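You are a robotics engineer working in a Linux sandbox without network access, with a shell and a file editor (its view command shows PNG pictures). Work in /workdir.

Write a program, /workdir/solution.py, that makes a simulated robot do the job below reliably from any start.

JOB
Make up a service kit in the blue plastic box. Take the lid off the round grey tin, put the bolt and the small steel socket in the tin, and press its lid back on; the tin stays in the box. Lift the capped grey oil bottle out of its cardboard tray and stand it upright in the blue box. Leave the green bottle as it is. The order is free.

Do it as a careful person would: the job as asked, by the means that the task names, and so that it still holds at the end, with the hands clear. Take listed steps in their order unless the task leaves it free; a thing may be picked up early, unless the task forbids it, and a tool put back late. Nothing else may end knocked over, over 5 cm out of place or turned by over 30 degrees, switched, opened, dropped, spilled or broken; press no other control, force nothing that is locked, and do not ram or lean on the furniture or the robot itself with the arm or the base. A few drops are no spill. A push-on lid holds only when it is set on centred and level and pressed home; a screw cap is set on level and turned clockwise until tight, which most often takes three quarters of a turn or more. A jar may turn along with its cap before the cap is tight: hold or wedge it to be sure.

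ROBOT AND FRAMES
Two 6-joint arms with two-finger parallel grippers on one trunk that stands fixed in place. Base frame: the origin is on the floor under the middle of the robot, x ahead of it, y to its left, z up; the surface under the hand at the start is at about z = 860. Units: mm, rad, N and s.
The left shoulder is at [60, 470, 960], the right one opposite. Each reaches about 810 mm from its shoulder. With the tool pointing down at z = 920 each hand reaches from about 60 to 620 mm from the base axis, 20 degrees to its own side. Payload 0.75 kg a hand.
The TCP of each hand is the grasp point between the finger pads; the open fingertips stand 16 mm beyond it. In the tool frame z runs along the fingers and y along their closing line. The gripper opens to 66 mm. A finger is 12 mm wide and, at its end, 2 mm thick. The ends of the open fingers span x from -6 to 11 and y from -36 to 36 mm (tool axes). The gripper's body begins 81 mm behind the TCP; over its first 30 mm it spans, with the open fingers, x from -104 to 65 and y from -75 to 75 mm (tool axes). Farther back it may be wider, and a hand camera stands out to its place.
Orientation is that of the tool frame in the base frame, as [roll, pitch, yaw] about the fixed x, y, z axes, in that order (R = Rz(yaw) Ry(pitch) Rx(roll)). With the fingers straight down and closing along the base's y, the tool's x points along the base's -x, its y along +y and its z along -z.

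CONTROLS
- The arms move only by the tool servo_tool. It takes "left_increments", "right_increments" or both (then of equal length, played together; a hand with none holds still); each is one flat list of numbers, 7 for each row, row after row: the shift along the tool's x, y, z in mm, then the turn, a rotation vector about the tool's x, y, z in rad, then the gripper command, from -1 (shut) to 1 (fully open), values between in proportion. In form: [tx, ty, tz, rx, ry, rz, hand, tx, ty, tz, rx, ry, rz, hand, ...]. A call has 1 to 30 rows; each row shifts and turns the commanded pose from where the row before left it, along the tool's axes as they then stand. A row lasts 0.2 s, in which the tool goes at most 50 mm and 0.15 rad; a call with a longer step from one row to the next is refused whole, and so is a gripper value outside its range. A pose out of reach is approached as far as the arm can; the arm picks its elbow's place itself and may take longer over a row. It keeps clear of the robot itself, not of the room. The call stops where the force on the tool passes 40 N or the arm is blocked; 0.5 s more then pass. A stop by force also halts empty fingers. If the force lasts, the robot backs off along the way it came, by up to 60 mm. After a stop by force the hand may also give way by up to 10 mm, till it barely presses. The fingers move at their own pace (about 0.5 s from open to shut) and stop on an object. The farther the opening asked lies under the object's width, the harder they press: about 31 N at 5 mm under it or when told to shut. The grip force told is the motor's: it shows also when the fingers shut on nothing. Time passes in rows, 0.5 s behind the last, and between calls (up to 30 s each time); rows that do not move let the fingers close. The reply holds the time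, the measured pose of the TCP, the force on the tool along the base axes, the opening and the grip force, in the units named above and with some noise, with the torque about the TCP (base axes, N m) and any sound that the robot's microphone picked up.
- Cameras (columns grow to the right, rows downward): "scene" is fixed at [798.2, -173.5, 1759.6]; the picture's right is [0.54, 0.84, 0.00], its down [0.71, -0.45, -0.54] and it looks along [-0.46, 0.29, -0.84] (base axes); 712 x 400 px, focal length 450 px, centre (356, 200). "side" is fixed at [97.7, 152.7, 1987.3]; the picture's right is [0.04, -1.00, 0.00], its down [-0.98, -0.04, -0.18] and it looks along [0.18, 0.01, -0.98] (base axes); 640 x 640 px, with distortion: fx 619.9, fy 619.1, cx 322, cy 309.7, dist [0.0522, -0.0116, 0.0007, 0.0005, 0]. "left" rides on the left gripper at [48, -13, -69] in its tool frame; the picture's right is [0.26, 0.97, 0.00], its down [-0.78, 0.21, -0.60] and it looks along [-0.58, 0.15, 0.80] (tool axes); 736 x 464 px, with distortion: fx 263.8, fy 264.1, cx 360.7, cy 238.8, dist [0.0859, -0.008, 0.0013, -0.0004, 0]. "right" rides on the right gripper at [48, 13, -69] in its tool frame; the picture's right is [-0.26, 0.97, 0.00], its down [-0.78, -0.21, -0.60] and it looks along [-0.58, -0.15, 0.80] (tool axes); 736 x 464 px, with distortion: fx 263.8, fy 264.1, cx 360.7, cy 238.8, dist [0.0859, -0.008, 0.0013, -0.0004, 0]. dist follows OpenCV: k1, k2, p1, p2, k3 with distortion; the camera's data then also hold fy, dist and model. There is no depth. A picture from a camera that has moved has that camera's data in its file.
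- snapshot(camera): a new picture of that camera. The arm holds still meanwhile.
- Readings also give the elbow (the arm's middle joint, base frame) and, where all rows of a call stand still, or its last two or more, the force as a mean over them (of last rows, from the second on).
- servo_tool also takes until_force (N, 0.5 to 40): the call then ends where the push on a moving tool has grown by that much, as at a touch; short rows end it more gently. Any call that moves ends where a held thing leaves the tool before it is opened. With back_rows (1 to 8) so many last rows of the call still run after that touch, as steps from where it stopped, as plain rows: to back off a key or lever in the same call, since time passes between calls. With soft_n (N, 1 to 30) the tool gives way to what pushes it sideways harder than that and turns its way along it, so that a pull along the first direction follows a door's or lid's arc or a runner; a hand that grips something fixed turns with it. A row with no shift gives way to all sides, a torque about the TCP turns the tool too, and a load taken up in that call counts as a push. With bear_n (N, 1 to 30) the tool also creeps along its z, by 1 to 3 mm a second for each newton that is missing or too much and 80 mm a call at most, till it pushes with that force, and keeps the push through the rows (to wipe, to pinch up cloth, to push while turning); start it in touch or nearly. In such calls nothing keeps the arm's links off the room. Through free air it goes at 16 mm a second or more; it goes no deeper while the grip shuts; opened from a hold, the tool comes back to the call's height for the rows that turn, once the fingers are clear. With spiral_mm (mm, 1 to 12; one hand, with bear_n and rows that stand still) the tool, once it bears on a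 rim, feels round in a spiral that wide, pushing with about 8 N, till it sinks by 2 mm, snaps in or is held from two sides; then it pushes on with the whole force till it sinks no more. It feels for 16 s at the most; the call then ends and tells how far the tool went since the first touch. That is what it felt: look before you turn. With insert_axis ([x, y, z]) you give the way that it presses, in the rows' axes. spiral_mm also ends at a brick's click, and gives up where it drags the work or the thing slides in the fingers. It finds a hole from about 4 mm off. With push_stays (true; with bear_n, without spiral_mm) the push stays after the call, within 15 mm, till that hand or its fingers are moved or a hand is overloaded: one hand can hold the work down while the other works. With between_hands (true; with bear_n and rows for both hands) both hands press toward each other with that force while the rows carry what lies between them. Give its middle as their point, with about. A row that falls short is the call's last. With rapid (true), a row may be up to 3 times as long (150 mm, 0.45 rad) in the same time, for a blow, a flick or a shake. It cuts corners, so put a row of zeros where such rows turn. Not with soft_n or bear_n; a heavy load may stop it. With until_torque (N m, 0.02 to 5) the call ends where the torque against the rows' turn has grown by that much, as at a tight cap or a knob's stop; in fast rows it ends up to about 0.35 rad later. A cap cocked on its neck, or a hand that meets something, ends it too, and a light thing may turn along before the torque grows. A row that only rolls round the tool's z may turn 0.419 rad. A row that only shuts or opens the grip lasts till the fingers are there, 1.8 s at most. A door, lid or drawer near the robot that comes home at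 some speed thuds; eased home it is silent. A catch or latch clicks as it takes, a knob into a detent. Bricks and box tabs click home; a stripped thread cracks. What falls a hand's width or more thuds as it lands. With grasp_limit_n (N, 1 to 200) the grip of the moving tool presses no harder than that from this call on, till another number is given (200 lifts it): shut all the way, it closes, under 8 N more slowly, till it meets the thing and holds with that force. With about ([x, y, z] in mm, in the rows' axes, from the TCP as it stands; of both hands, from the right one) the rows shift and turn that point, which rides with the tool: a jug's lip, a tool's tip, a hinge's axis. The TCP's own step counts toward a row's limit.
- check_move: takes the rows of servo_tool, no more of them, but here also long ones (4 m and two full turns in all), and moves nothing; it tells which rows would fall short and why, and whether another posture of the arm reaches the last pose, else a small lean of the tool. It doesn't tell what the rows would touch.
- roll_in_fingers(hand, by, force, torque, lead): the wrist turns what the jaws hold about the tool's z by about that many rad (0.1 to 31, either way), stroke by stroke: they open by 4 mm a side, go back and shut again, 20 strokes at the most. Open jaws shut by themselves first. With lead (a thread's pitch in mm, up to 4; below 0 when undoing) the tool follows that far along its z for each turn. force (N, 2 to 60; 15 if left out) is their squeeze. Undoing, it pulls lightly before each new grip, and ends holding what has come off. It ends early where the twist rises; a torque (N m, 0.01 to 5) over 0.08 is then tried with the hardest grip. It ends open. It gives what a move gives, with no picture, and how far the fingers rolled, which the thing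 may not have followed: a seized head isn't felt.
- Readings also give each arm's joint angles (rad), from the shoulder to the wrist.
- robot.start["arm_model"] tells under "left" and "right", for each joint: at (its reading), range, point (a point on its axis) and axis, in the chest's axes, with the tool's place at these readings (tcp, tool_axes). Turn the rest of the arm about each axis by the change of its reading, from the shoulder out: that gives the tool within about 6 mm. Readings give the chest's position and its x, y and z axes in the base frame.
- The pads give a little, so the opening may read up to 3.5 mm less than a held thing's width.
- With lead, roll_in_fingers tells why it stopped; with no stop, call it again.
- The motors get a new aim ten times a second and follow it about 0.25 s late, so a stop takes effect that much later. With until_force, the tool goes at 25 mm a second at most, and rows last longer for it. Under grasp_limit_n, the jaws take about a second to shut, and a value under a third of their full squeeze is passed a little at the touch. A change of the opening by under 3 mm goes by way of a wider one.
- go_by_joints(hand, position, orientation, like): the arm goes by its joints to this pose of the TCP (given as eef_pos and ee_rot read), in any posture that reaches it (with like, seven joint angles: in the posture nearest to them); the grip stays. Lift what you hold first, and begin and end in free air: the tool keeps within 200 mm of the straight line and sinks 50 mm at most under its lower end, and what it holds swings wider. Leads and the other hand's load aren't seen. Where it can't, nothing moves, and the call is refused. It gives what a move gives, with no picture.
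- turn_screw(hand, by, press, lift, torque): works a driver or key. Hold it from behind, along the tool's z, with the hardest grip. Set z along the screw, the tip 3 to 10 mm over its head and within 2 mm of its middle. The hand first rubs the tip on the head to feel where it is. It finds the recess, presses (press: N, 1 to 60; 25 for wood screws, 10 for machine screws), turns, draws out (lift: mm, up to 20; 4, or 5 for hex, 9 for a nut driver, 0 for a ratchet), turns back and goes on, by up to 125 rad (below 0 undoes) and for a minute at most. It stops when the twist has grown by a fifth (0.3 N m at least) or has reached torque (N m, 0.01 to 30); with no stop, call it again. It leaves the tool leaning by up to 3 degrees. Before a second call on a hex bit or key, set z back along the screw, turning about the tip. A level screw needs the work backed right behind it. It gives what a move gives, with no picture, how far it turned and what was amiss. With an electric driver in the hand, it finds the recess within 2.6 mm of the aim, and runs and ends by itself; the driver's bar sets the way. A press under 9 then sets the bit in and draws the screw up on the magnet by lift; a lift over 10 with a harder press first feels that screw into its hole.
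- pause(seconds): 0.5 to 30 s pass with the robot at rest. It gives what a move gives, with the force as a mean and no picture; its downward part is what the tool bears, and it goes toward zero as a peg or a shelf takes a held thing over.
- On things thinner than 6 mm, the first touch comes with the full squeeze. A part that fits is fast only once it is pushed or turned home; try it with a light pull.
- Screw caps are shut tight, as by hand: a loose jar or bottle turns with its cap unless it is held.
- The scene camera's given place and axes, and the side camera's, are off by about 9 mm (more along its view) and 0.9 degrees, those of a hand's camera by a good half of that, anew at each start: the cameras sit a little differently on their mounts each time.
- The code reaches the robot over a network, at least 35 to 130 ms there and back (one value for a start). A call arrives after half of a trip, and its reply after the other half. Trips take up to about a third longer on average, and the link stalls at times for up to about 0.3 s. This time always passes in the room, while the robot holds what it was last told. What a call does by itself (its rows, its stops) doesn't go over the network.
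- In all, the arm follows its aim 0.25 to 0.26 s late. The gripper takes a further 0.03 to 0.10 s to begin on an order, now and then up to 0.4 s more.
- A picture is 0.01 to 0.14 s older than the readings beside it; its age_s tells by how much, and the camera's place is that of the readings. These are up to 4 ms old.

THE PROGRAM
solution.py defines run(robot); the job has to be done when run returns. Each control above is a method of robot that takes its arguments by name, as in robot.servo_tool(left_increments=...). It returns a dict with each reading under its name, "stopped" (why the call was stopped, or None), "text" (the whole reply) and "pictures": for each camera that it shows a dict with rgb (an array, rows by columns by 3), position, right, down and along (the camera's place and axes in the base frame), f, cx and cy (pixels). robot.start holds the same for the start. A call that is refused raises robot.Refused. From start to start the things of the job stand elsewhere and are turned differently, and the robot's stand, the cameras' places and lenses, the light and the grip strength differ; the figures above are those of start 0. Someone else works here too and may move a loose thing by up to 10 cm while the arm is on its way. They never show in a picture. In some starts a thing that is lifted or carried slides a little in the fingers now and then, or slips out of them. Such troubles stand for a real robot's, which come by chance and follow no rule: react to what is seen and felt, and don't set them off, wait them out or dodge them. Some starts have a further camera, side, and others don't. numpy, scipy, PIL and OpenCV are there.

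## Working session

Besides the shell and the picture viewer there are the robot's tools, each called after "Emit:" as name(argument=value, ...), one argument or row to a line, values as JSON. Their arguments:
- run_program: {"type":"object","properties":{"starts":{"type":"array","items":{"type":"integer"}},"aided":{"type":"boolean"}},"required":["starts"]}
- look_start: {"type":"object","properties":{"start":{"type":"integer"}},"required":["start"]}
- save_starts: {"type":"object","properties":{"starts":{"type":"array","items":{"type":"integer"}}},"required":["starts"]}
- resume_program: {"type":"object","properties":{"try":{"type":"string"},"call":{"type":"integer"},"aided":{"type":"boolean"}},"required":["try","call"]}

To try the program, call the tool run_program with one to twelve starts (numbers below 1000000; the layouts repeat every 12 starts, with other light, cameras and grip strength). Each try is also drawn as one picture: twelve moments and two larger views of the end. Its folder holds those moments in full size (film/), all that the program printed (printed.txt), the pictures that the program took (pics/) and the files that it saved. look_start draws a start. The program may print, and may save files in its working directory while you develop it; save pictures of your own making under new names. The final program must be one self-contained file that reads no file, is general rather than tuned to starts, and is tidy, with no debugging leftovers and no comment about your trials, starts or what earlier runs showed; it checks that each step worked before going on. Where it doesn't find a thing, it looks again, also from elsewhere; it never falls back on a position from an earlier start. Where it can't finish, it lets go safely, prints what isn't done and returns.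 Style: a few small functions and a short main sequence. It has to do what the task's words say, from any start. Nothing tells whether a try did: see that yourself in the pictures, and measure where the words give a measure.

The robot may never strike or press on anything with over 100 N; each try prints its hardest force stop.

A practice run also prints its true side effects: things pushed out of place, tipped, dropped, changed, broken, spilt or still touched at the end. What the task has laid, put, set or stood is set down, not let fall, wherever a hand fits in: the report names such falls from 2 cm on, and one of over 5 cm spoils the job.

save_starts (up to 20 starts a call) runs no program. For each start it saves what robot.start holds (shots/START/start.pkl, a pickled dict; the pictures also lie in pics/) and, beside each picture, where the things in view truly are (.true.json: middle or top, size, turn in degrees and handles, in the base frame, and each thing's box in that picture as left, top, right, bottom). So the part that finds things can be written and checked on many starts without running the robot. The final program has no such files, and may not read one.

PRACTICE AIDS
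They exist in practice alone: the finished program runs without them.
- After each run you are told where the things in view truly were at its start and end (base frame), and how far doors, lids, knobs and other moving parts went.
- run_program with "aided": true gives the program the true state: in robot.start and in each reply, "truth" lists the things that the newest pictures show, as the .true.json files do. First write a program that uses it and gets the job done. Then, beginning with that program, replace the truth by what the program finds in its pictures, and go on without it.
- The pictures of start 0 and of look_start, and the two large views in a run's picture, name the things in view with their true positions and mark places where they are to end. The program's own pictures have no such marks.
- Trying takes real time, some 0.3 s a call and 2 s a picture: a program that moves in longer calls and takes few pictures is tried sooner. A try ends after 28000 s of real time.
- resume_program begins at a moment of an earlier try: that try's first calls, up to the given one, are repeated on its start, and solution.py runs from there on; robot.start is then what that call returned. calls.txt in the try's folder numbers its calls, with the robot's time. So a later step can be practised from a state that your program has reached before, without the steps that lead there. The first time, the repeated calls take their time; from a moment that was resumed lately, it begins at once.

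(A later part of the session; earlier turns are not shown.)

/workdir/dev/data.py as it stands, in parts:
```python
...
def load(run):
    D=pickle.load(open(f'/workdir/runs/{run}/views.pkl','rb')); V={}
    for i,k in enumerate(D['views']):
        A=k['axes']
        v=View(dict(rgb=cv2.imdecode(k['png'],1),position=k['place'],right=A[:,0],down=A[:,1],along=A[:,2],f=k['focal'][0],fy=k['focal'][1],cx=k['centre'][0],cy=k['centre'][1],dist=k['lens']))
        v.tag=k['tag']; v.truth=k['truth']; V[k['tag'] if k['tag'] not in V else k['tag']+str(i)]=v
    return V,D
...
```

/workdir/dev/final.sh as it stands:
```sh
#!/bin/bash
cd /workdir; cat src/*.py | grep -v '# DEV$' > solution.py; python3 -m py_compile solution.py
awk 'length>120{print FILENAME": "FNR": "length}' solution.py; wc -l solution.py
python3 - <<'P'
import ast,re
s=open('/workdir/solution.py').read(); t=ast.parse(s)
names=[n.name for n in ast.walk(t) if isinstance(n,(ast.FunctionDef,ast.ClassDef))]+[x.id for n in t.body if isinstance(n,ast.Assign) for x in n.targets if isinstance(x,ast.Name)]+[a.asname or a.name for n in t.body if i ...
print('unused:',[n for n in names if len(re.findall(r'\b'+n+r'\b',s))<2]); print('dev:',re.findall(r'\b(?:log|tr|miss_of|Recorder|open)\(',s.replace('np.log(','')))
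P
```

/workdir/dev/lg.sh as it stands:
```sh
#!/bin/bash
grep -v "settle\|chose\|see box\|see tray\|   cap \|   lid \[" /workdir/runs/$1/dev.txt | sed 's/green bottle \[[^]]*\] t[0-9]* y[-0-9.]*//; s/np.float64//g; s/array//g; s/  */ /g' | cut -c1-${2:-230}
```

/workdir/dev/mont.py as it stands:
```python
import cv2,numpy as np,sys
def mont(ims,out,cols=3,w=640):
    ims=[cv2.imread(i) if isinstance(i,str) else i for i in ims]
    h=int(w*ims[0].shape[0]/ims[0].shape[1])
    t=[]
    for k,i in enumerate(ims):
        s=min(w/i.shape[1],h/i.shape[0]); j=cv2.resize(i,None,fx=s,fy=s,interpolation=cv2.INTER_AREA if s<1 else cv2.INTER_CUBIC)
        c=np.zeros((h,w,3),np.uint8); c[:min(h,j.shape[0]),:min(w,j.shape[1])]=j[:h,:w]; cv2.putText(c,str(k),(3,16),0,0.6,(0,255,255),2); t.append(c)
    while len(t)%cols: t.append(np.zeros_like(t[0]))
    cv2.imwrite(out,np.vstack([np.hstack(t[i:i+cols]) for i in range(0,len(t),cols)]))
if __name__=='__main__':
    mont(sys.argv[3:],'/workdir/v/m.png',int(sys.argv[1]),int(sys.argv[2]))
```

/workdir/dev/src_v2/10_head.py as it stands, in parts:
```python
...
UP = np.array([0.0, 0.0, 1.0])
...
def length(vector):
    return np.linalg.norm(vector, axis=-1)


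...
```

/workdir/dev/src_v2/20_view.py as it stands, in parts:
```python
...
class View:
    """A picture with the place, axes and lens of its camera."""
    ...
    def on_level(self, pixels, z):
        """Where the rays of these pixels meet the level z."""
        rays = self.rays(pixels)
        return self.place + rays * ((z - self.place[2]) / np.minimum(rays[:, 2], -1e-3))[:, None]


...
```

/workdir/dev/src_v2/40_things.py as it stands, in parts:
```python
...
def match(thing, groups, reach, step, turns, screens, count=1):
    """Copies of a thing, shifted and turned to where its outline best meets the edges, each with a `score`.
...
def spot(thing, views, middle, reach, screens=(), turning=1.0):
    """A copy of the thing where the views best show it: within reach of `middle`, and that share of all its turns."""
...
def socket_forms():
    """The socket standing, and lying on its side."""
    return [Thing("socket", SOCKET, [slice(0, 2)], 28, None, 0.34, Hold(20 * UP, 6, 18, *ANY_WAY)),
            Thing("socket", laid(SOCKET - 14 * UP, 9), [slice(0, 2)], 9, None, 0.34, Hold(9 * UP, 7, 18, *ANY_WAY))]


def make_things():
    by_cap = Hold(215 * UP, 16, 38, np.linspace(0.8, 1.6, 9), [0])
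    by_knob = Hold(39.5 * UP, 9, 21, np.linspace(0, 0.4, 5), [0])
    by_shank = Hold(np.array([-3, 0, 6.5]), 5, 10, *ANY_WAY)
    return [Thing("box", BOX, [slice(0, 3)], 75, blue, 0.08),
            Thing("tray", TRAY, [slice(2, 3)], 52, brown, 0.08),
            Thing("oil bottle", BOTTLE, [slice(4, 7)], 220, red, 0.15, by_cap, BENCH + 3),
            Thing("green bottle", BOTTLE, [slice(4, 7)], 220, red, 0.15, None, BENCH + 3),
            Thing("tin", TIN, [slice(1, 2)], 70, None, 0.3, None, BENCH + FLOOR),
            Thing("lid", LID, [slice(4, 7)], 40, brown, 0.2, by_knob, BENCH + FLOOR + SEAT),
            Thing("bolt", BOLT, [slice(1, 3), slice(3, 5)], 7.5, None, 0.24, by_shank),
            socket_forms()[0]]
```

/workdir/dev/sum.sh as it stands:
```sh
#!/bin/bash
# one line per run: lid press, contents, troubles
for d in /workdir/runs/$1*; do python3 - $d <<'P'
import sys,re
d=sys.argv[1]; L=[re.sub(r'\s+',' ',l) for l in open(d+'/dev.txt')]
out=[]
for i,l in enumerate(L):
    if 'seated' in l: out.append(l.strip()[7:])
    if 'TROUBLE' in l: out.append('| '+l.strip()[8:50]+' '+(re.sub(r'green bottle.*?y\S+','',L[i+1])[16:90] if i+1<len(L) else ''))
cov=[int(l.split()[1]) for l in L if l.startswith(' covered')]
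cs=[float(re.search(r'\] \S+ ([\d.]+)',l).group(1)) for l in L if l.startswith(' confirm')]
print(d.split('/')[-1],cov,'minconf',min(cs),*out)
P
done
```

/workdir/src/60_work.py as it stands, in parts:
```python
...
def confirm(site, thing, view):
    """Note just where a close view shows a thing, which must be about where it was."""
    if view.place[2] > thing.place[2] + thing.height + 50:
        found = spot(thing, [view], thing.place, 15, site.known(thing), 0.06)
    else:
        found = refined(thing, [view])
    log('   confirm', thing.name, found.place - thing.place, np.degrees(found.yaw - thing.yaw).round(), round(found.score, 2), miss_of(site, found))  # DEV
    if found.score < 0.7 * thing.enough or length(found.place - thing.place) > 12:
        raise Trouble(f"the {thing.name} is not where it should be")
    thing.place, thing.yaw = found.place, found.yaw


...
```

Emit:
run_program(
  starts=[5001,5002,5003,5004,5005,5006,5007,5008,5009,5010,5011,5012],
  aided=false,
)

```text
start 5001: the program ran to its end; ended at 517 s after 187 calls; force stops 0; side effects: none; picture: runs/034_start5001/film.png
truly, at the start (base frame, mm): bolt tin middle [450.0, -130.0, 899.0], turned -90.0 degrees; bolt middle [241.0, -3.0, 869.0], turned -121.0 degrees; socket middle [280.0, -68.0, 874.0], turned 166.0 degrees; slideway oil bottle middle [444.0, 250.0, 974.0], turned -143.0 degrees; box top [450.0, -70.0, 864.0], turned -90.0 degrees; coolant bottle middle [421.0, 365.0, 974.0], turned 178.0 degrees; lid middle [450.0, -130.0, 942.0], turned -90.0 degrees; lid middle [444.0, 250.0, 1078.0], turned -143.0 degrees; parts box middle [450.0, -70.0, 897.0], turned -90.0 degrees; lid middle [421.0, 365.0, 1078.0], turned 178.0 degrees; inspection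 card middle [595.0, -190.0, 860.0], turned -86.0 degrees; spare cardboard tray middle [430.0, 340.0, 886.0], turned 0.0 degrees; tarnished aluminium block middle [330.0, -500.0, 870.0], turned -90.0 degrees; sanding block middle [640.0, -50.0, 875.0], turned -5.0 degrees; aluminium block middle [450.0, -500.0, 870.0], turned -90.0 degrees
truly, at the end (base frame, mm): bolt tin middle [455.0, -127.0, 899.0], turned -90.0 degrees; slideway oil bottle middle [455.0, -5.0, 975.0], turned 180.0 degrees; box top [450.0, -70.0, 864.0], turned -90.0 degrees; coolant bottle middle [421.0, 365.0, 974.0], turned 178.0 degrees; lid middle [421.0, 365.0, 1078.0], turned 178.0 degrees; tarnished aluminium block middle [330.0, -500.0, 870.0], turned -90.0 degrees; spare cardboard tray middle [430.0, 340.0, 886.0], turned 0.0 degrees; aluminium block middle [450.0, -500.0, 870.0], turned -90.0 degrees; lid middle [455.0, -127.0, 942.0], turned -89.0 degrees
truly, parts that move: degreaser bottle trigger turns from 0 (shut) to 20 (open) degrees: -0 at the start, -0 to -0 on the way, -0 at the end; bench scale tare button slides from 0 (shut) to 2 (open) mm: -0 at the start, -0 to -0 on the way, -0 at the end
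The kit is made up.

start 5002: the program ran to its end; ended at 515 s after 190 calls; force stops 0; side effects: none; picture: runs/034_start5002/film.png
truly, at the start (base frame, mm): bolt tin middle [500.0, -130.0, 899.0], turned -90.0 degrees; bolt middle [323.0, -111.0, 869.0], turned 142.0 degrees; socket middle [356.0, -52.0, 874.0], turned 153.0 degrees; slideway oil bottle middle [500.0, 194.0, 974.0], turned -97.0 degrees; box top [500.0, -70.0, 864.0], turned -90.0 degrees; coolant bottle middle [461.0, 379.0, 974.0], turned 52.0 degrees; lid middle [500.0, 194.0, 1078.0], turned -97.0 degrees; lid middle [500.0, -130.0, 942.0], turned -90.0 degrees; parts box middle [500.0, -70.0, 897.0], turned -90.0 degrees; lid middle [461.0, 379.0, 1078.0], turned 52.0 degrees; spare cardboard tray middle [480.0, 340.0, 886.0], turned 0.0 degrees; tarnished aluminium block middle [380.0, -500.0, 870.0], turned -90.0 degrees; inspection card middle [645.0, -190.0, 860.0], turned -86.0 degrees; aluminium block middle [500.0, -500.0, 870.0], turned -90.0 degrees
truly, at the end (base frame, mm): bolt tin middle [500.0, -133.0, 899.0], turned -90.0 degrees; slideway oil bottle middle [500.0, -12.0, 975.0], turned -112.0 degrees; box top [500.0, -70.0, 864.0], turned -90.0 degrees; coolant bottle middle [461.0, 379.0, 974.0], turned 52.0 degrees; lid middle [461.0, 379.0, 1078.0], turned 52.0 degrees; tarnished aluminium block middle [380.0, -500.0, 870.0], turned -90.0 degrees; spare cardboard tray middle [480.0, 340.0, 886.0], turned 0.0 degrees; aluminium block middle [500.0, -500.0, 870.0], turned -90.0 degrees
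truly, parts that move: degreaser bottle trigger turns from 0 (shut) to 20 (open) degrees: -0 at the start, -0 to -0 on the way, -0 at the end; bench scale tare button slides from 0 (shut) to 2 (open) mm: -0 at the start, -0 to -0 on the way, -0 at the end
The kit is made up.

start 5003: the program ran to its end; ended at 499 s after 189 calls; force stops 0; side effects: none; picture: runs/034_start5003/film.png
truly, at the start (base frame, mm): bolt tin middle [450.0, -130.0, 899.0], turned -90.0 degrees; bolt middle [307.0, -130.0, 869.0], turned 104.0 degrees; socket middle [275.0, 25.0, 874.0], turned -179.0 degrees; slideway oil bottle middle [477.0, 179.0, 974.0], turned 101.0 degrees; box top [450.0, -70.0, 864.0], turned -90.0 degrees; coolant bottle middle [457.0, 364.0, 974.0], turned 169.0 degrees; lid middle [477.0, 179.0, 1078.0], turned 101.0 degrees; lid middle [450.0, -130.0, 942.0], turned -90.0 degrees; parts box middle [450.0, -70.0, 897.0], turned -90.0 degrees; lid middle [457.0, 364.0, 1078.0], turned 169.0 degrees; spare cardboard tray middle [430.0, 340.0, 886.0], turned 0.0 degrees; inspection card middle [595.0, -190.0, 860.0], turned -86.0 degrees; tarnished aluminium block middle [330.0, -500.0, 870.0], turned -90.0 degrees; sanding block middle [640.0, -50.0, 875.0], turned -5.0 degrees; aluminium block middle [450.0, -500.0, 870.0], turned -90.0 degrees
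truly, at the end (base frame, mm): bolt tin middle [454.0, -130.0, 899.0], turned -90.0 degrees; slideway oil bottle middle [456.0, -12.0, 975.0], turned 83.0 degrees; box top [450.0, -70.0, 864.0], turned -90.0 degrees; coolant bottle middle [457.0, 364.0, 974.0], turned 169.0 degrees; lid middle [457.0, 364.0, 1078.0], turned 169.0 degrees; tarnished aluminium block middle [330.0, -500.0, 870.0], turned -90.0 degrees; spare cardboard tray middle [430.0, 340.0, 886.0], turned 0.0 degrees; aluminium block middle [450.0, -500.0, 870.0], turned -90.0 degrees; lid middle [454.0, -130.0, 942.0], turned -89.0 degrees
truly, parts that move: degreaser bottle trigger turns from 0 (shut) to 20 (open) degrees: -0 at the start, -0 to -0 on the way, -0 at the end; bench scale tare button slides from 0 (shut) to 2 (open) mm: -0 at the start, -0 to -0 on the way, -0 at the end
The kit is made up.

start 5004: the program ran to its end; ended at 641 s after 226 calls; force stops 0; side effects: none; picture: runs/034_start5004/film.png
truly, at the start (base frame, mm): bolt tin middle [450.0, -130.0, 899.0], turned -90.0 degrees; bolt middle [275.0, -54.0, 869.0], turned -31.0 degrees; socket middle [259.0, 136.0, 874.0], turned -120.0 degrees; slideway oil bottle middle [443.0, 230.0, 974.0], turned -92.0 degrees; box top [450.0, -70.0, 864.0], turned -90.0 degrees; coolant bottle middle [464.0, 490.0, 974.0], turned -131.0 degrees; lid middle [443.0, 230.0, 1078.0], turned -92.0 degrees; lid middle [450.0, -130.0, 942.0], turned -90.0 degrees; parts box middle [450.0, -70.0, 897.0], turned -90.0 degrees; inspection card middle [595.0, -190.0, 860.0], turned -86.0 degrees; spare cardboard tray middle [430.0, 340.0, 886.0], turned 0.0 degrees; tarnished aluminium block middle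 [330.0, -500.0, 870.0], turned -90.0 degrees; sanding block middle [640.0, -50.0, 875.0], turned -5.0 degrees; aluminium block middle [450.0, -500.0, 870.0], turned -90.0 degrees; lid middle [464.0, 490.0, 1078.0], turned -131.0 degrees
truly, at the end (base frame, mm): bolt tin middle [454.0, -129.0, 899.0], turned -90.0 degrees; slideway oil bottle middle [455.0, -11.0, 975.0], turned -109.0 degrees; box top [450.0, -70.0, 864.0], turned -90.0 degrees; coolant bottle middle [464.0, 490.0, 974.0], turned -131.0 degrees; lid middle [464.0, 490.0, 1078.0], turned -131.0 degrees; tarnished aluminium block middle [330.0, -500.0, 870.0], turned -90.0 degrees; spare cardboard tray middle [430.0, 340.0, 886.0], turned 0.0 degrees; aluminium block middle [450.0, -500.0, 870.0], turned -90.0 degrees; lid middle [454.0, -129.0, 942.0], turned -90.0 degrees; aluminium block middle [597.0, 435.0, 908.0], turned -90.0 degrees
truly, parts that move: degreaser bottle trigger turns from 0 (shut) to 20 (open) degrees: -0 at the start, -0 to -0 on the way, -0 at the end; bench scale tare button slides from 0 (shut) to 2 (open) mm: -0 at the start, -0 to -0 on the way, -0 at the end
Trouble: the bolt is not where it should be.
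The kit is made up.

start 5005: the program ran to its end; ended at 654 s after 240 calls; force stops 0; side effects: none; picture: runs/034_start5005/film.png
truly, at the start (base frame, mm): bolt tin middle [450.0, -130.0, 899.0], turned -90.0 degrees; bolt middle [238.0, 106.0, 869.0], turned -40.0 degrees; socket middle [284.0, 189.0, 874.0], turned 162.0 degrees; slideway oil bottle middle [469.0, 192.0, 974.0], turned 110.0 degrees; box top [450.0, -70.0, 864.0], turned -90.0 degrees; coolant bottle middle [473.0, 486.0, 974.0], turned -110.0 degrees; lid middle [469.0, 192.0, 1078.0], turned 110.0 degrees; lid middle [450.0, -130.0, 942.0], turned -90.0 degrees; parts box middle [450.0, -70.0, 897.0], turned -90.0 degrees; spare cardboard tray middle [430.0, 340.0, 886.0], turned 0.0 degrees; lid middle [473.0, 486.0, 1078.0], turned -110.0 degrees; inspection card middle [595.0, -190.0, 860.0], turned -86.0 degrees; sanding block middle [640.0, -50.0, 875.0], turned -5.0 degrees
truly, at the end (base frame, mm): bolt tin middle [456.0, -132.0, 899.0], turned -92.0 degrees; slideway oil bottle middle [444.0, -14.0, 975.0], turned 93.0 degrees; box top [450.0, -70.0, 864.0], turned -90.0 degrees; coolant bottle middle [473.0, 486.0, 974.0], turned -110.0 degrees; lid middle [473.0, 486.0, 1078.0], turned -110.0 degrees; tarnished aluminium block middle [330.0, -500.0, 870.0], turned -90.0 degrees; spare cardboard tray middle [430.0, 340.0, 886.0], turned 0.0 degrees; aluminium block middle [450.0, -500.0, 870.0], turned -90.0 degrees; lid middle [456.0, -132.0, 942.0], turned -90.0 degrees
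truly, parts that move: degreaser bottle trigger turns from 0 (shut) to 20 (open) degrees: -0 at the start, -0 to -0 on the way, -0 at the end; bench scale tare button slides from 0 (shut) to 2 (open) mm: -0 at the start, -0 to -0 on the way, -0 at the end
The kit is made up.

start 5006: the program ran to its end; ended at 636 s after 235 calls; force stops 0; side effects: none; picture: runs/034_start5006/film.png
truly, at the start (base frame, mm): bolt tin middle [450.0, -180.0, 899.0], turned -90.0 degrees; bolt middle [240.0, -39.0, 869.0], turned 136.0 degrees; socket middle [272.0, 84.0, 874.0], turned -7.0 degrees; slideway oil bottle middle [482.0, 224.0, 974.0], turned -68.0 degrees; box top [450.0, -120.0, 864.0], turned -90.0 degrees; coolant bottle middle [473.0, 383.0, 974.0], turned -42.0 degrees; lid middle [450.0, -180.0, 942.0], turned -90.0 degrees; lid middle [482.0, 224.0, 1078.0], turned -68.0 degrees; parts box middle [450.0, -120.0, 897.0], turned -90.0 degrees; spare cardboard tray middle [430.0, 290.0, 886.0], turned 0.0 degrees; lid middle [473.0, 383.0, 1078.0], turned -42.0 degrees; inspection card middle [595.0, -240.0, 860.0], turned -86.0 degrees; aluminium block middle [597.0, 285.0, 908.0], turned -90.0 degrees; sanding block middle [640.0, -100.0, 875.0], turned -5.0 degrees; aluminium block middle [597.0, 284.0, 889.0], turned -90.0 degrees; tarnished aluminium block middle [330.0, -550.0, 870.0], turned -90.0 degrees
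truly, at the end (base frame, mm): bolt tin middle [452.0, -179.0, 899.0], turned -90.0 degrees; slideway oil bottle middle [446.0, -64.0, 975.0], turned -92.0 degrees; box top [450.0, -120.0, 864.0], turned -90.0 degrees; coolant bottle middle [473.0, 383.0, 974.0], turned -42.0 degrees; lid middle [473.0, 383.0, 1078.0], turned -42.0 degrees; tarnished aluminium block middle [330.0, -550.0, 870.0], turned -90.0 degrees; spare cardboard tray middle [430.0, 290.0, 886.0], turned 0.0 degrees; aluminium block middle [450.0, -550.0, 870.0], turned -90.0 degrees; lid middle [452.0, -179.0, 942.0], turned -91.0 degrees; lid middle [446.0, -64.0, 1079.0], turned -92.0 degrees
truly, parts that move: degreaser bottle trigger turns from 0 (shut) to 20 (open) degrees: -0 at the start, -0 to -0 on the way, -0 at the end; bench scale tare button slides from 0 (shut) to 2 (open) mm: -0 at the start, -0 to -0 on the way, -0 at the end
Trouble: the bolt is not where it should be.
The kit is made up.

start 5007: the program ran to its end; ended at 634 s after 234 calls; force stops 0; side effects: none; picture: runs/034_start5007/film.png
truly, at the start (base frame, mm): bolt tin middle [450.0, -180.0, 899.0], turned -90.0 degrees; bolt middle [254.0, 43.0, 869.0], turned 81.0 degrees; socket middle [249.0, 155.0, 874.0], turned 84.0 degrees; slideway oil bottle middle [434.0, 207.0, 974.0], turned 41.0 degrees; box top [450.0, -120.0, 864.0], turned -90.0 degrees; coolant bottle middle [465.0, 408.0, 974.0], turned -51.0 degrees; lid middle [434.0, 207.0, 1078.0], turned 41.0 degrees; lid middle [450.0, -180.0, 942.0], turned -90.0 degrees; parts box middle [450.0, -120.0, 897.0], turned -90.0 degrees; spare cardboard tray middle [430.0, 290.0, 886.0], turned 0.0 degrees; lid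 middle [465.0, 408.0, 1078.0], turned -51.0 degrees; aluminium block middle [597.0, 285.0, 908.0], turned -90.0 degrees; inspection card middle [595.0, -240.0, 860.0], turned -86.0 degrees; aluminium block middle [597.0, 284.0, 889.0], turned -90.0 degrees; sanding block middle [640.0, -100.0, 875.0], turned -5.0 degrees; aluminium block middle [597.0, 285.0, 870.0], turned -90.0 degrees
truly, at the end (base frame, mm): bolt tin middle [452.0, -179.0, 899.0], turned -89.0 degrees; slideway oil bottle middle [451.0, -62.0, 975.0], turned 23.0 degrees; box top [450.0, -120.0, 864.0], turned -90.0 degrees; coolant bottle middle [465.0, 408.0, 974.0], turned -51.0 degrees; lid middle [465.0, 408.0, 1078.0], turned -51.0 degrees; tarnished aluminium block middle [330.0, -550.0, 870.0], turned -90.0 degrees; spare cardboard tray middle [430.0, 290.0, 886.0], turned 0.0 degrees; aluminium block middle [450.0, -550.0, 870.0], turned -90.0 degrees; lid middle [452.0, -179.0, 942.0], turned -90.0 degrees; lid middle [451.0, -62.0, 1079.0], turned 23.0 degrees; aluminium block middle [597.0, 385.0, 908.0], turned -90.0 degrees
truly, parts that move: degreaser bottle trigger turns from 0 (shut) to 20 (open) degrees: -0 at the start, -0 to -0 on the way, -0 at the end; bench scale tare button slides from 0 (shut) to 2 (open) mm: -0 at the start, -0 to -0 on the way, -0 at the end
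Trouble: the bolt is not where it should be.
The kit is made up.

start 5008: the program ran to its end; ended at 658 s after 237 calls; force stops 0; side effects: none; picture: runs/034_start5008/film.png
truly, at the start (base frame, mm): bolt tin middle [450.0, -130.0, 899.0], turned -90.0 degrees; bolt middle [281.0, 27.0, 869.0], turned -82.0 degrees; socket middle [246.0, 145.0, 874.0], turned 17.0 degrees; slideway oil bottle middle [450.0, 170.0, 974.0], turned -173.0 degrees; box top [450.0, -70.0, 864.0], turned -90.0 degrees; coolant bottle middle [436.0, 299.0, 974.0], turned 89.0 degrees; lid middle [450.0, 170.0, 1078.0], turned -173.0 degrees; lid middle [450.0, -130.0, 942.0], turned -90.0 degrees; lid middle [436.0, 299.0, 1078.0], turned 89.0 degrees; parts box middle [450.0, -70.0, 897.0], turned -90.0 degrees; inspection card middle [595.0, -190.0, 860.0], turned -86.0 degrees; spare cardboard tray middle [430.0, 340.0, 886.0], turned 0.0 degrees; tarnished aluminium block middle [330.0, -500.0, 870.0], turned -90.0 degrees; aluminium block middle [450.0, -500.0, 870.0], turned -90.0 degrees; sanding block middle [640.0, -50.0, 875.0], turned -5.0 degrees
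truly, at the end (base frame, mm): bolt tin middle [453.0, -127.0, 899.0], turned -90.0 degrees; slideway oil bottle middle [451.0, -12.0, 975.0], turned 157.0 degrees; box top [450.0, -70.0, 864.0], turned -90.0 degrees; coolant bottle middle [436.0, 299.0, 974.0], turned 89.0 degrees; lid middle [436.0, 299.0, 1078.0], turned 89.0 degrees; tarnished aluminium block middle [330.0, -500.0, 870.0], turned -90.0 degrees; spare cardboard tray middle [430.0, 340.0, 886.0], turned 0.0 degrees; aluminium block middle [450.0, -500.0, 870.0], turned -90.0 degrees; lid middle [453.0, -127.0, 942.0], turned -90.0 degrees
truly, parts that move: degreaser bottle trigger turns from 0 (shut) to 20 (open) degrees: -0 at the start, -0 to -0 on the way, -0 at the end; bench scale tare button slides from 0 (shut) to 2 (open) mm: -0 at the start, -0 to -0 on the way, -0 at the end
Trouble: the bolt slipped out of the fingers.
The kit is made up.

start 5009: the program ran to its end; ended at 1120 s after 376 calls; force stops 0; side effects: none; picture: runs/034_start5009/film.png
truly, at the start (base frame, mm): bolt tin middle [446.0, -178.0, 899.0], turned -88.0 degrees; bolt middle [237.0, 56.0, 869.0], turned -38.0 degrees; socket middle [406.0, 128.0, 874.0], turned 146.0 degrees; slideway oil bottle middle [400.0, 240.0, 974.0], turned -42.0 degrees; box top [444.0, -118.0, 864.0], turned -88.0 degrees; coolant bottle middle [392.0, 549.0, 974.0], turned -113.0 degrees; lid middle [400.0, 240.0, 1078.0], turned -42.0 degrees; lid middle [446.0, -178.0, 942.0], turned -88.0 degrees; parts box middle [444.0, -118.0, 897.0], turned -88.0 degrees; spare cardboard tray middle [430.0, 390.0, 886.0], turned 0.0 degrees; tarnished aluminium block middle [330.0, -450.0, 870.0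], turned -90.0 degrees; inspection card middle [595.0, -140.0, 860.0], turned -86.0 degrees; aluminium block middle [450.0, -450.0, 870.0], turned -90.0 degrees; lid middle [392.0, 549.0, 1078.0], turned -113.0 degrees
truly, at the end (base frame, mm): bolt tin middle [447.0, -178.0, 899.0], turned -88.0 degrees; slideway oil bottle middle [438.0, -61.0, 975.0], turned -64.0 degrees; box top [444.0, -118.0, 864.0], turned -88.0 degrees; coolant bottle middle [392.0, 549.0, 974.0], turned -113.0 degrees; lid middle [392.0, 549.0, 1078.0], turned -113.0 degrees; tarnished aluminium block middle [330.0, -450.0, 870.0], turned -90.0 degrees; spare cardboard tray middle [430.0, 390.0, 886.0], turned 0.0 degrees; aluminium block middle [450.0, -450.0, 870.0], turned -90.0 degrees; lid middle [447.0, -178.0, 942.0], turned -88.0 degrees; lid middle [438.0, -61.0, 1079.0], turned -64.0 degrees; aluminium block middle [597.0, 385.0, 908.0], turned -90.0 degrees; aluminium block middle [597.0, 486.0, 908.0], turned -90.0 degrees
truly, parts that move: degreaser bottle trigger turns from 0 (shut) to 20 (open) degrees: -0 at the start, -0 to -0 on the way, -0 at the end; bench scale tare button slides from 0 (shut) to 2 (open) mm: -0 at the start, -0 to -0 on the way, -0 at the end
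Trouble: the fingers missed the socket.
Trouble: the socket is not where it should be.
Trouble: the socket is not where it should be.
The kit is made up.

start 5010: the program ran to its end; ended at 618 s after 230 calls; force stops 0; side effects: none; picture: runs/034_start5010/film.png
truly, at the start (base frame, mm): bolt tin middle [445.0, -151.0, 899.0], turned -87.0 degrees; bolt middle [263.0, -27.0, 869.0], turned -120.0 degrees; socket middle [284.0, 44.0, 874.0], turned -17.0 degrees; slideway oil bottle middle [456.0, 252.0, 974.0], turned -20.0 degrees; box top [442.0, -91.0, 864.0], turned -87.0 degrees; coolant bottle middle [466.0, 479.0, 974.0], turned -106.0 degrees; lid middle [445.0, -151.0, 942.0], turned -87.0 degrees; lid middle [456.0, 252.0, 1078.0], turned -20.0 degrees; parts box middle [442.0, -91.0, 897.0], turned -87.0 degrees; inspection card middle [595.0, -190.0, 860.0], turned -86.0 degrees; spare cardboard tray middle [430.0, 340.0, 886.0], turned 0.0 degrees; tarnished aluminium block middle [330.0, -500.0, 870.0], turned -90.0 degrees; sanding block middle [640.0, -50.0, 875.0], turned -5.0 degrees; aluminium block middle [450.0, -500.0, 870.0], turned -90.0 degrees
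truly, at the end (base frame, mm): bolt tin middle [451.0, -152.0, 899.0], turned -89.0 degrees; slideway oil bottle middle [439.0, -33.0, 975.0], turned -44.0 degrees; box top [442.0, -91.0, 864.0], turned -87.0 degrees; coolant bottle middle [466.0, 479.0, 974.0], turned -106.0 degrees; lid middle [466.0, 479.0, 1078.0], turned -106.0 degrees; tarnished aluminium block middle [330.0, -500.0, 870.0], turned -90.0 degrees; spare cardboard tray middle [430.0, 340.0, 886.0], turned 0.0 degrees; aluminium block middle [450.0, -500.0, 870.0], turned -90.0 degrees; lid middle [451.0, -152.0, 942.0], turned -88.0 degrees; lid middle [439.0, -33.0, 1079.0], turned -44.0 degrees; aluminium block middle [597.0, 435.0, 908.0], turned -90.0 degrees
truly, parts that move: degreaser bottle trigger turns from 0 (shut) to 20 (open) degrees: -0 at the start, -0 to -0 on the way, -0 at the end; bench scale tare button slides from 0 (shut) to 2 (open) mm: -0 at the start, -0 to -0 on the way, -0 at the end
Trouble: the socket is not where it should be.
The kit is made up.

start 5011: the program ran to its end; ended at 1093 s after 399 calls; force stops 0; side effects: none; picture: runs/034_start5011/film.png
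truly, at the start (base frame, mm): bolt tin middle [459.0, -44.0, 899.0], turned 101.0 degrees; bolt middle [279.0, 56.0, 869.0], turned 101.0 degrees; socket middle [275.0, 145.0, 874.0], turned -90.0 degrees; slideway oil bottle middle [463.0, 242.0, 974.0], turned -44.0 degrees; box top [470.0, -103.0, 864.0], turned 101.0 degrees; coolant bottle middle [505.0, 410.0, 974.0], turned 163.0 degrees; lid middle [463.0, 242.0, 1078.0], turned -44.0 degrees; lid middle [459.0, -44.0, 942.0], turned 101.0 degrees; lid middle [505.0, 410.0, 1078.0], turned 163.0 degrees; parts box middle [470.0, -103.0, 897.0], turned 101.0 degrees; spare cardboard tray middle [480.0, 390.0, 886.0], turned 0.0 degrees; aluminium block middle [647.0, 385.0, 908.0], turned -90.0 degrees
truly, at the end (base frame, mm): bolt tin middle [460.0, -38.0, 899.0], turned 102.0 degrees; slideway oil bottle middle [483.0, -156.0, 975.0], turned -95.0 degrees; box top [470.0, -103.0, 864.0], turned 101.0 degrees; coolant bottle middle [505.0, 410.0, 974.0], turned 163.0 degrees; lid middle [505.0, 410.0, 1078.0], turned 163.0 degrees; tarnished aluminium block middle [380.0, -450.0, 870.0], turned -90.0 degrees; spare cardboard tray middle [480.0, 390.0, 886.0], turned 0.0 degrees; lid middle [483.0, -156.0, 1079.0], turned -95.0 degrees; aluminium block middle [500.0, -450.0, 870.0], turned -90.0 degrees
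truly, parts that move: degreaser bottle trigger turns from 0 (shut) to 20 (open) degrees: -0 at the start, -0 to -0 on the way, -0 at the end; bench scale tare button slides from 0 (shut) to 2 (open) mm: -0 at the start, -0 to -0 on the way, -0 at the end
Trouble: the lid did not come to rest at the right height.
Trouble: the lid is not home.
The kit is made up.

start 5012: the program ran to its end; ended at 530 s after 191 calls; force stops 0; side effects: none; picture: runs/034_start5012/film.png
truly, at the start (base frame, mm): bolt tin middle [450.0, -130.0, 899.0], turned -90.0 degrees; bolt middle [300.0, -129.0, 869.0], turned 101.0 degrees; socket middle [265.0, 152.0, 874.0], turned -155.0 degrees; slideway oil bottle middle [401.0, 284.0, 974.0], turned 122.0 degrees; box top [450.0, -70.0, 864.0], turned -90.0 degrees; coolant bottle middle [436.0, 449.0, 974.0], turned -96.0 degrees; lid middle [401.0, 284.0, 1078.0], turned 122.0 degrees; lid middle [450.0, -130.0, 942.0], turned -90.0 degrees; parts box middle [450.0, -70.0, 897.0], turned -90.0 degrees; spare cardboard tray middle [430.0, 340.0, 886.0], turned 0.0 degrees; lid middle [436.0, 449.0, 1078.0], turned -96.0 degrees; inspection card middle [595.0, -190.0, 860.0], turned -86.0 degrees; sanding block middle [640.0, -50.0, 875.0], turned -5.0 degrees
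truly, at the end (base frame, mm): bolt tin middle [455.0, -129.0, 899.0], turned -92.0 degrees; slideway oil bottle middle [453.0, -13.0, 975.0], turned 99.0 degrees; box top [450.0, -70.0, 864.0], turned -90.0 degrees; coolant bottle middle [436.0, 449.0, 974.0], turned -96.0 degrees; lid middle [436.0, 449.0, 1078.0], turned -96.0 degrees; tarnished aluminium block middle [330.0, -500.0, 870.0], turned -90.0 degrees; spare cardboard tray middle [430.0, 340.0, 886.0], turned 0.0 degrees; aluminium block middle [450.0, -500.0, 870.0], turned -90.0 degrees; lid middle [455.0, -129.0, 942.0], turned -90.0 degrees
truly, parts that move: degreaser bottle trigger turns from 0 (shut) to 20 (open) degrees: -0 at the start, -0 to -0 on the way, -0 at the end; bench scale tare button slides from 0 (shut) to 2 (open) mm: -0 at the start, -0 to -0 on the way, -0 at the end
The kit is made up.
```

```bash
cd /workdir && cmp solution.py dev/final_v3.py && python3 - <<'P'
import glob,os,cv2,numpy as np
tiles=[]
def tile(d,p):
    im=cv2.resize(cv2.imread(p)[20:320,200:540],None,fx=0.85,fy=0.85); cv2.putText(im,d.split('start')[-1]+' '+os.path.basename(p)[:3],(5,20),0,0.6,(0,255,255),2); return im
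for d in sorted(glob.glob('runs/033*'))+sorted(glob.glob('runs/034*')):
    P=[p for p in sorted(glob.glob(d+'/pics/*.png')) if 'side' not in os.path.basename(p)]
    k=max(i for i,p in enumerate(P) if 'scene' in p); tiles.append(tile(d,P[k-14]))
    if d.endswith('5002'): extra=tile(d,P[k-10])
tiles.append(extra)
cv2.imwrite('/tmp/inside.png',np.vstack([np.hstack(tiles[i:i+4]) for i in range(0,16,4)]))
P
ls runs/034_start5009/pics/*.png | xargs -n1 basename | sed 's/.png//; s/right/r/; s/left/l/' | tr '\n' ' '
```

```text
000_l 000_r 000_scene 000_side 003_r 006_r 009_r 013_r 016_l 019_l 022_l 026_l 027_scene 028_side 034_r 040_r 056_r 071_r 072_r 076_r 082_r 103_r 112_r 113_r 124_l 128_l 140_r 142_r 145_r 148_r 153_l 155_l 157_l 161_l 162_scene 163_side 168_r 179_l 182_l 187_r 190_r 192_r 196_r 201_l 204_l 207_l 210_l 211_scene 212_side 215_r 225_l 232_l 236_r 238_r 241_r 244_r 248_l 250_l 252_l 256_l 257_scene 258_side 262_r 272_l 278_l 290_l 305_r 308_r 324_r 331_r 332_r 336_r 340_r 350_r 359_r 362_r 365_r 367_r 369_r 372_r 378_l 380_l 382_l 385_l 386_scene 387_side 391_l 395_l 411_l 422_l 
```

View /tmp/inside.png

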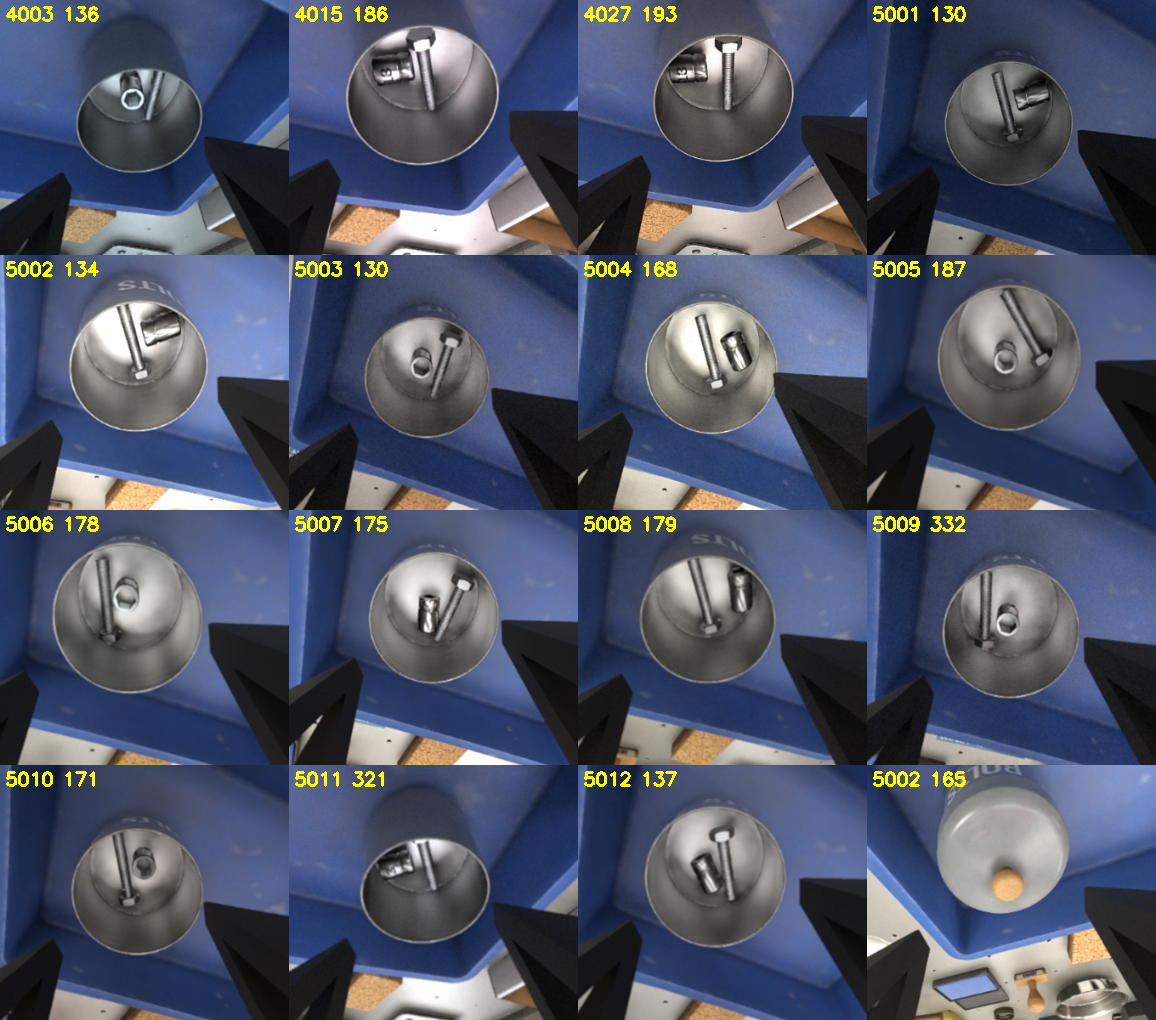

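```bash
cd /workdir && python3 - <<'P'
import cv2,numpy as np
T=[]
for n in (124,128,179,182,225,232,272,278):
    im=cv2.imread('runs/034_start5009/pics/%03d_left.png'%n)[90:330,220:520].copy(); cv2.putText(im,str(n),(5,20),0,0.6,(0,255,255),2); T.append(im)
cv2.imwrite('/tmp/s.png',np.vstack([np.hstack(T[0::2]),np.hstack(T[1::2])]))
P
```

```text
(no output)
```

View /tmp/s.png

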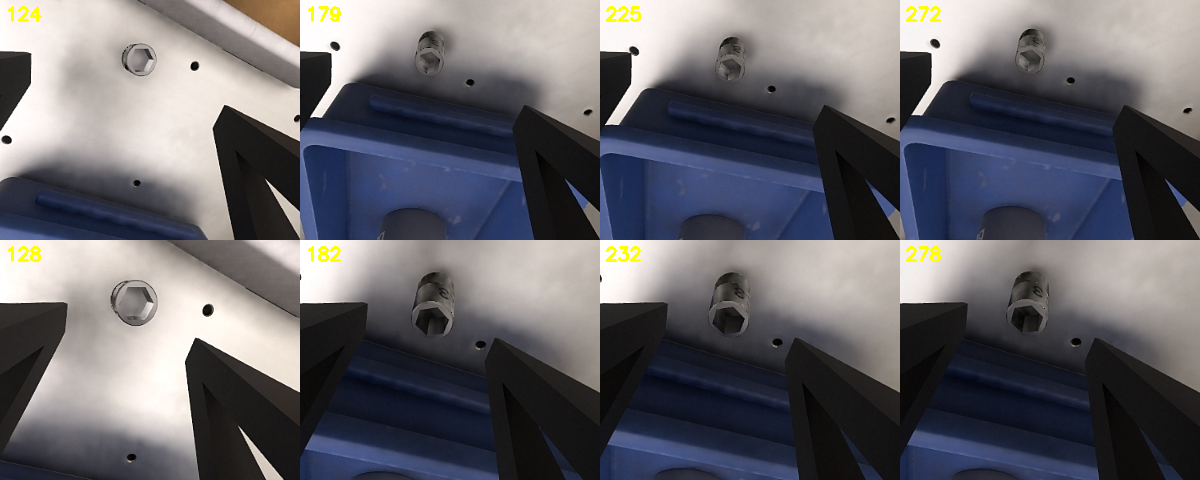

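```bash
cd /workdir && cat > dev/r17.py <<'P'
exec(open('/workdir/dev/data.py').read())
def view(run,n):
    p='/workdir/runs/%s/pics/%s'%(run,n); j=json.load(open(p+'.json')); j['rgb']=cv2.imread(p+'.png')[...,::-1]; return View(j)
for n,px in (('128',(354,151)),('179',(349,151)),('182',(353,168)),('225',(351,156)),('232',(348,165)),('272',(350,147)),('278',(346,167))):
    v=view('034_start5009',n+'_left'); out=[]
    for dz in (-12,-6,0,6,12):
        s=socket_forms()[0]; top=v.on_level([px],888+dz)[0]; s.place=top-28*UP
        f=spot(s,[v],s.place,15,(),0.06); out.append('%.2f(%.0f)'%(f.score,length(f.place-s.place)))
    print(n,*out)
P
python3 dev/r17.py
python3 - <<'P'
import re,glob,collections,numpy as np
A=collections.defaultdict(list); B=collections.defaultdict(list)
for f in glob.glob('/workdir/runs/01[3-9]*/dev.txt')+glob.glob('/workdir/runs/0[23]*/dev.txt'):
    L=open(f).read().splitlines()
    for i,l in enumerate(L):
        m=re.match(r'\s*confirm (\w+ ?\w*) \[([^\]]*)\] \S+ ([\d.]+)',l)
        if m:
            d=np.linalg.norm([float(x) for x in m[2].split()])
            (B if i+1<len(L) and 'TROUBLE' in L[i+1] else A)[m[1]].append((float(m[3]),round(d)))
for k in A: print(k,'accepted',len(A[k]),sorted(A[k])[:5],'rejected',sorted(B[k]))
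P
```

```text
128 0.67(3) 0.69(2) 0.77(2) 0.76(2) 0.73(1)
179 0.37(2) 0.35(1) 0.34(1) 0.31(2) 0.31(2)
182 0.17(6) 0.17(4) 0.17(4) 0.17(1) 0.14(0)
225 0.31(1) 0.27(1) 0.28(2) 0.26(2) 0.26(4)
232 0.26(2) 0.21(3) 0.20(2) 0.19(2) 0.19(4)
272 0.35(1) 0.41(2) 0.38(0) 0.34(0) 0.32(0)
278 0.31(5) 0.31(2) 0.31(2) 0.28(2) 0.24(1)
lid accepted 150 [(0.41, 0), (0.42, 0), (0.48, 1), (0.49, 1), (0.51, 2)] rejected [(0.85, 13)]
tin accepted 260 [(0.32, 1), (0.34, 1), (0.34, 2), (0.35, 1), (0.36, 1)] rejected [(0.57, 28), (0.74, 25), (0.8, 17)]
bolt accepted 84 [(0.22, 5), (0.23, 4), (0.25, 4), (0.25, 6), (0.25, 6)] rejected [(0.06, 8), (0.06, 29), (0.07, 40), (0.08, 33), (0.11, 16), (0.13, 32)]
socket accepted 92 [(0.41, 2), (0.46, 2), (0.52, 0), (0.56, 2), (0.57, 0)] rejected [(0.04, 27), (0.04, 28), (0.08, 29), (0.08, 42)]
oil bottle accepted 112 [(0.18, 2), (0.19, 1), (0.28, 6), (0.35, 3), (0.38, 5)] rejected [(0.8, 13)]
```

```bash
cd /workdir && grep -h "see tin" runs/0[123]*/dev.txt | sed 's/.*\] *//' | awk 'NF>=2' >/dev/null; grep -h "see tin" runs/01[5-9]*/dev.txt runs/0[23]*/dev.txt | sed 's/ h .*//' | awk '{print $NF}' | sort -n | tr '\n' ' '; sed -i 's/found.score < 0.7 \* thing.enough/found.score < 0.45 * thing.enough/' src/60_work.py && sed -i 's/70, None, 0.3, None/70, None, 0.36, None/' src/40_things.py && bash dev/final.sh && diff dev/final_v3.py solution.py; cp solution.py dev/final_v4.py; bash dev/mk.sh none.py
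```

```text
0.08 0.08 0.08 0.08 0.08 0.09 0.09 0.09 0.09 0.09 0.09 0.09 0.09 0.09 0.1 0.1 0.15 0.38 0.39 0.45 0.46 0.5 0.5 0.51 0.52 0.52 0.52 0.52 0.54 0.54 0.55 0.56 0.56 0.56 0.57 0.57 0.57 0.57 0.58 0.58 0.59 0.6 0.61 0.61 0.61 0.61 0.61 0.62 0.62 0.62 0.64 0.64 0.65 0.65 0.66 0.67 0.67 0.67 0.67 0.68 0.68 0.68 0.68 0.69 0.7 0.7 0.7 0.71 0.72 0.72 0.72 0.73 0.73 0.73 0.74 0.74 0.74 0.74 0.74 0.74 0.76 0.78 0.79 0.79 0.8 0.8 0.8 0.81 0.81 0.81 0.81 0.82 0.82 0.82 0.83 0.83 0.83 0.84 0.84 1234 solution.py
unused: []
dev: []
738c738
<             Thing("tin", TIN, [slice(1, 2)], 70, None, 0.3, None, BENCH + FLOOR),
---
>             Thing("tin", TIN, [slice(1, 2)], 70, None, 0.36, None, BENCH + FLOOR),
1022c1022
<     if found.score < 0.7 * thing.enough or length(found.place - thing.place) > 12:
---
>     if found.score < 0.45 * thing.enough or length(found.place - thing.place) > 12:
```

Emit:
run_program(
  starts=[5011,5009],
  aided=true,
)

```text
start 5011: the program ran to its end; ended at 730 s after 296 calls; force stops 0; side effects: none; picture: runs/035_start5011/film.png
truly, at the start (base frame, mm): bolt tin middle [459.0, -44.0, 899.0], turned 101.0 degrees; bolt middle [279.0, 56.0, 869.0], turned 101.0 degrees; socket middle [275.0, 145.0, 874.0], turned -90.0 degrees; slideway oil bottle middle [463.0, 242.0, 974.0], turned -44.0 degrees; box top [470.0, -103.0, 864.0], turned 101.0 degrees; coolant bottle middle [505.0, 410.0, 974.0], turned 163.0 degrees; lid middle [463.0, 242.0, 1078.0], turned -44.0 degrees; lid middle [459.0, -44.0, 942.0], turned 101.0 degrees; lid middle [505.0, 410.0, 1078.0], turned 163.0 degrees; parts box middle [470.0, -103.0, 897.0], turned 101.0 degrees; spare cardboard tray middle [480.0, 390.0, 886.0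], turned 0.0 degrees; aluminium block middle [647.0, 385.0, 908.0], turned -90.0 degrees
truly, at the end (base frame, mm): bolt tin middle [453.0, -49.0, 899.0], turned 103.0 degrees; slideway oil bottle middle [481.0, -161.0, 975.0], turned -99.0 degrees; box top [470.0, -103.0, 864.0], turned 101.0 degrees; coolant bottle middle [505.0, 410.0, 974.0], turned 163.0 degrees; lid middle [505.0, 410.0, 1078.0], turned 163.0 degrees; tarnished aluminium block middle [380.0, -450.0, 870.0], turned -90.0 degrees; spare cardboard tray middle [480.0, 390.0, 886.0], turned 0.0 degrees; lid middle [481.0, -161.0, 1079.0], turned -99.0 degrees; aluminium block middle [500.0, -450.0, 870.0], turned -90.0 degrees
truly, parts that move: degreaser bottle trigger turns from 0 (shut) to 20 (open) degrees: -0 at the start, -0 to -0 on the way, -0 at the end; bench scale tare button slides from 0 (shut) to 2 (open) mm: -0 at the start, -0 to -0 on the way, -0 at the end
Trouble: the oil bottle slipped out of the fingers.
The kit is made up.

start 5009: the program ran to its end; ended at 900 s after 351 calls; force stops 0; side effects: none; picture: runs/035_start5009/film.png
truly, at the start (base frame, mm): bolt tin middle [446.0, -178.0, 899.0], turned -88.0 degrees; bolt middle [237.0, 56.0, 869.0], turned -38.0 degrees; socket middle [406.0, 128.0, 874.0], turned 146.0 degrees; slideway oil bottle middle [400.0, 240.0, 974.0], turned -42.0 degrees; box top [444.0, -118.0, 864.0], turned -88.0 degrees; coolant bottle middle [392.0, 549.0, 974.0], turned -113.0 degrees; lid middle [400.0, 240.0, 1078.0], turned -42.0 degrees; lid middle [446.0, -178.0, 942.0], turned -88.0 degrees; parts box middle [444.0, -118.0, 897.0], turned -88.0 degrees; spare cardboard tray middle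 [430.0, 390.0, 886.0], turned 0.0 degrees; tarnished aluminium block middle [330.0, -450.0, 870.0], turned -90.0 degrees; inspection card middle [595.0, -140.0, 860.0], turned -86.0 degrees; aluminium block middle [450.0, -450.0, 870.0], turned -90.0 degrees; lid middle [392.0, 549.0, 1078.0], turned -113.0 degrees
truly, at the end (base frame, mm): bolt tin middle [447.0, -174.0, 899.0], turned -90.0 degrees; slideway oil bottle middle [437.0, -58.0, 975.0], turned -62.0 degrees; box top [444.0, -118.0, 864.0], turned -88.0 degrees; coolant bottle middle [392.0, 549.0, 974.0], turned -113.0 degrees; lid middle [392.0, 549.0, 1078.0], turned -113.0 degrees; tarnished aluminium block middle [330.0, -450.0, 870.0], turned -90.0 degrees; spare cardboard tray middle [430.0, 390.0, 886.0], turned 0.0 degrees; aluminium block middle [450.0, -450.0, 870.0], turned -90.0 degrees; lid middle [447.0, -174.0, 942.0], turned -92.0 degrees; lid middle [437.0, -58.0, 1079.0], turned -62.0 degrees; aluminium block middle [597.0, 385.0, 908.0], turned -90.0 degrees; parts box middle [444.0, -118.0, 897.0], turned -88.0 degrees; aluminium block middle [597.0, 486.0, 908.0], turned -90.0 degrees
truly, parts that move: degreaser bottle trigger turns from 0 (shut) to 20 (open) degrees: -0 at the start, -0 to -0 on the way, -0 at the end; bench scale tare button slides from 0 (shut) to 2 (open) mm: -0 at the start, -0 to -0 on the way, -0 at the end
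Trouble: the lid is not home.
The kit is made up.
```

```bash
cd /workdir && cp dev/final_v4.py solution.py; bash dev/sum.sh 035; bash dev/lg.sh 035_start5011 190 | grep -A6 "PUT lid" | grep -A6 "PUT lid.* 920" | cut -c1-170
```

```text
035_start5009 [0, 0, 900, 888, 1616, 1609, 1681] minconf 0.24 [-2.3 4.1 1. ] 0.8375 snappop | the lid is not home   [ 1. -0.2 0. ] 0.7625 snap
035_start5011 [0, 0, 559, 504, 1048, 1029] minconf 0.44 [ 2.7 2.8 -0.8] 0.85 snap | the oil bottle slipped out of the fingers  oil bottle [474.9 249.5 974. ] t0 y-46.0 
PUT lid [458.8 -41.3 920. ] [457.7 -42.4 964.9]
 TRUTH hand [457.8 -43. 987.9] lid [458.9 -41.5 964. ] t0 y103.0
 heard snap None 338.0
 down [ 0.9 5.1 -0.8] [ 1.7 -1.2 -0.1] [10.3 11. 21.7] 19.6
 TRUTH hand [458.7 -37.3 964.1] tin [459.9 -35.5 899. ] t0 y101.0 lid [459.9 -35.5 942. ] t1 y104.0 bolt [464.9 -31.5 877. ] t0 y45.0 socket [441.9 -19.5 877. ] t93 y-135
 TRUTH hand [447.7 -45.6 999.4] tin [461.9 -38.5 899. ] t0 y102.0 lid [460.9 -38.5 941. ] t0 y105.0 bolt [465.9 -33.5 877. ] t0 y46.0 socket [443.9 -24.5 877. ] t90 y-131
 seated [ 2.7 2.8 -0.8] 0.85 snap
```

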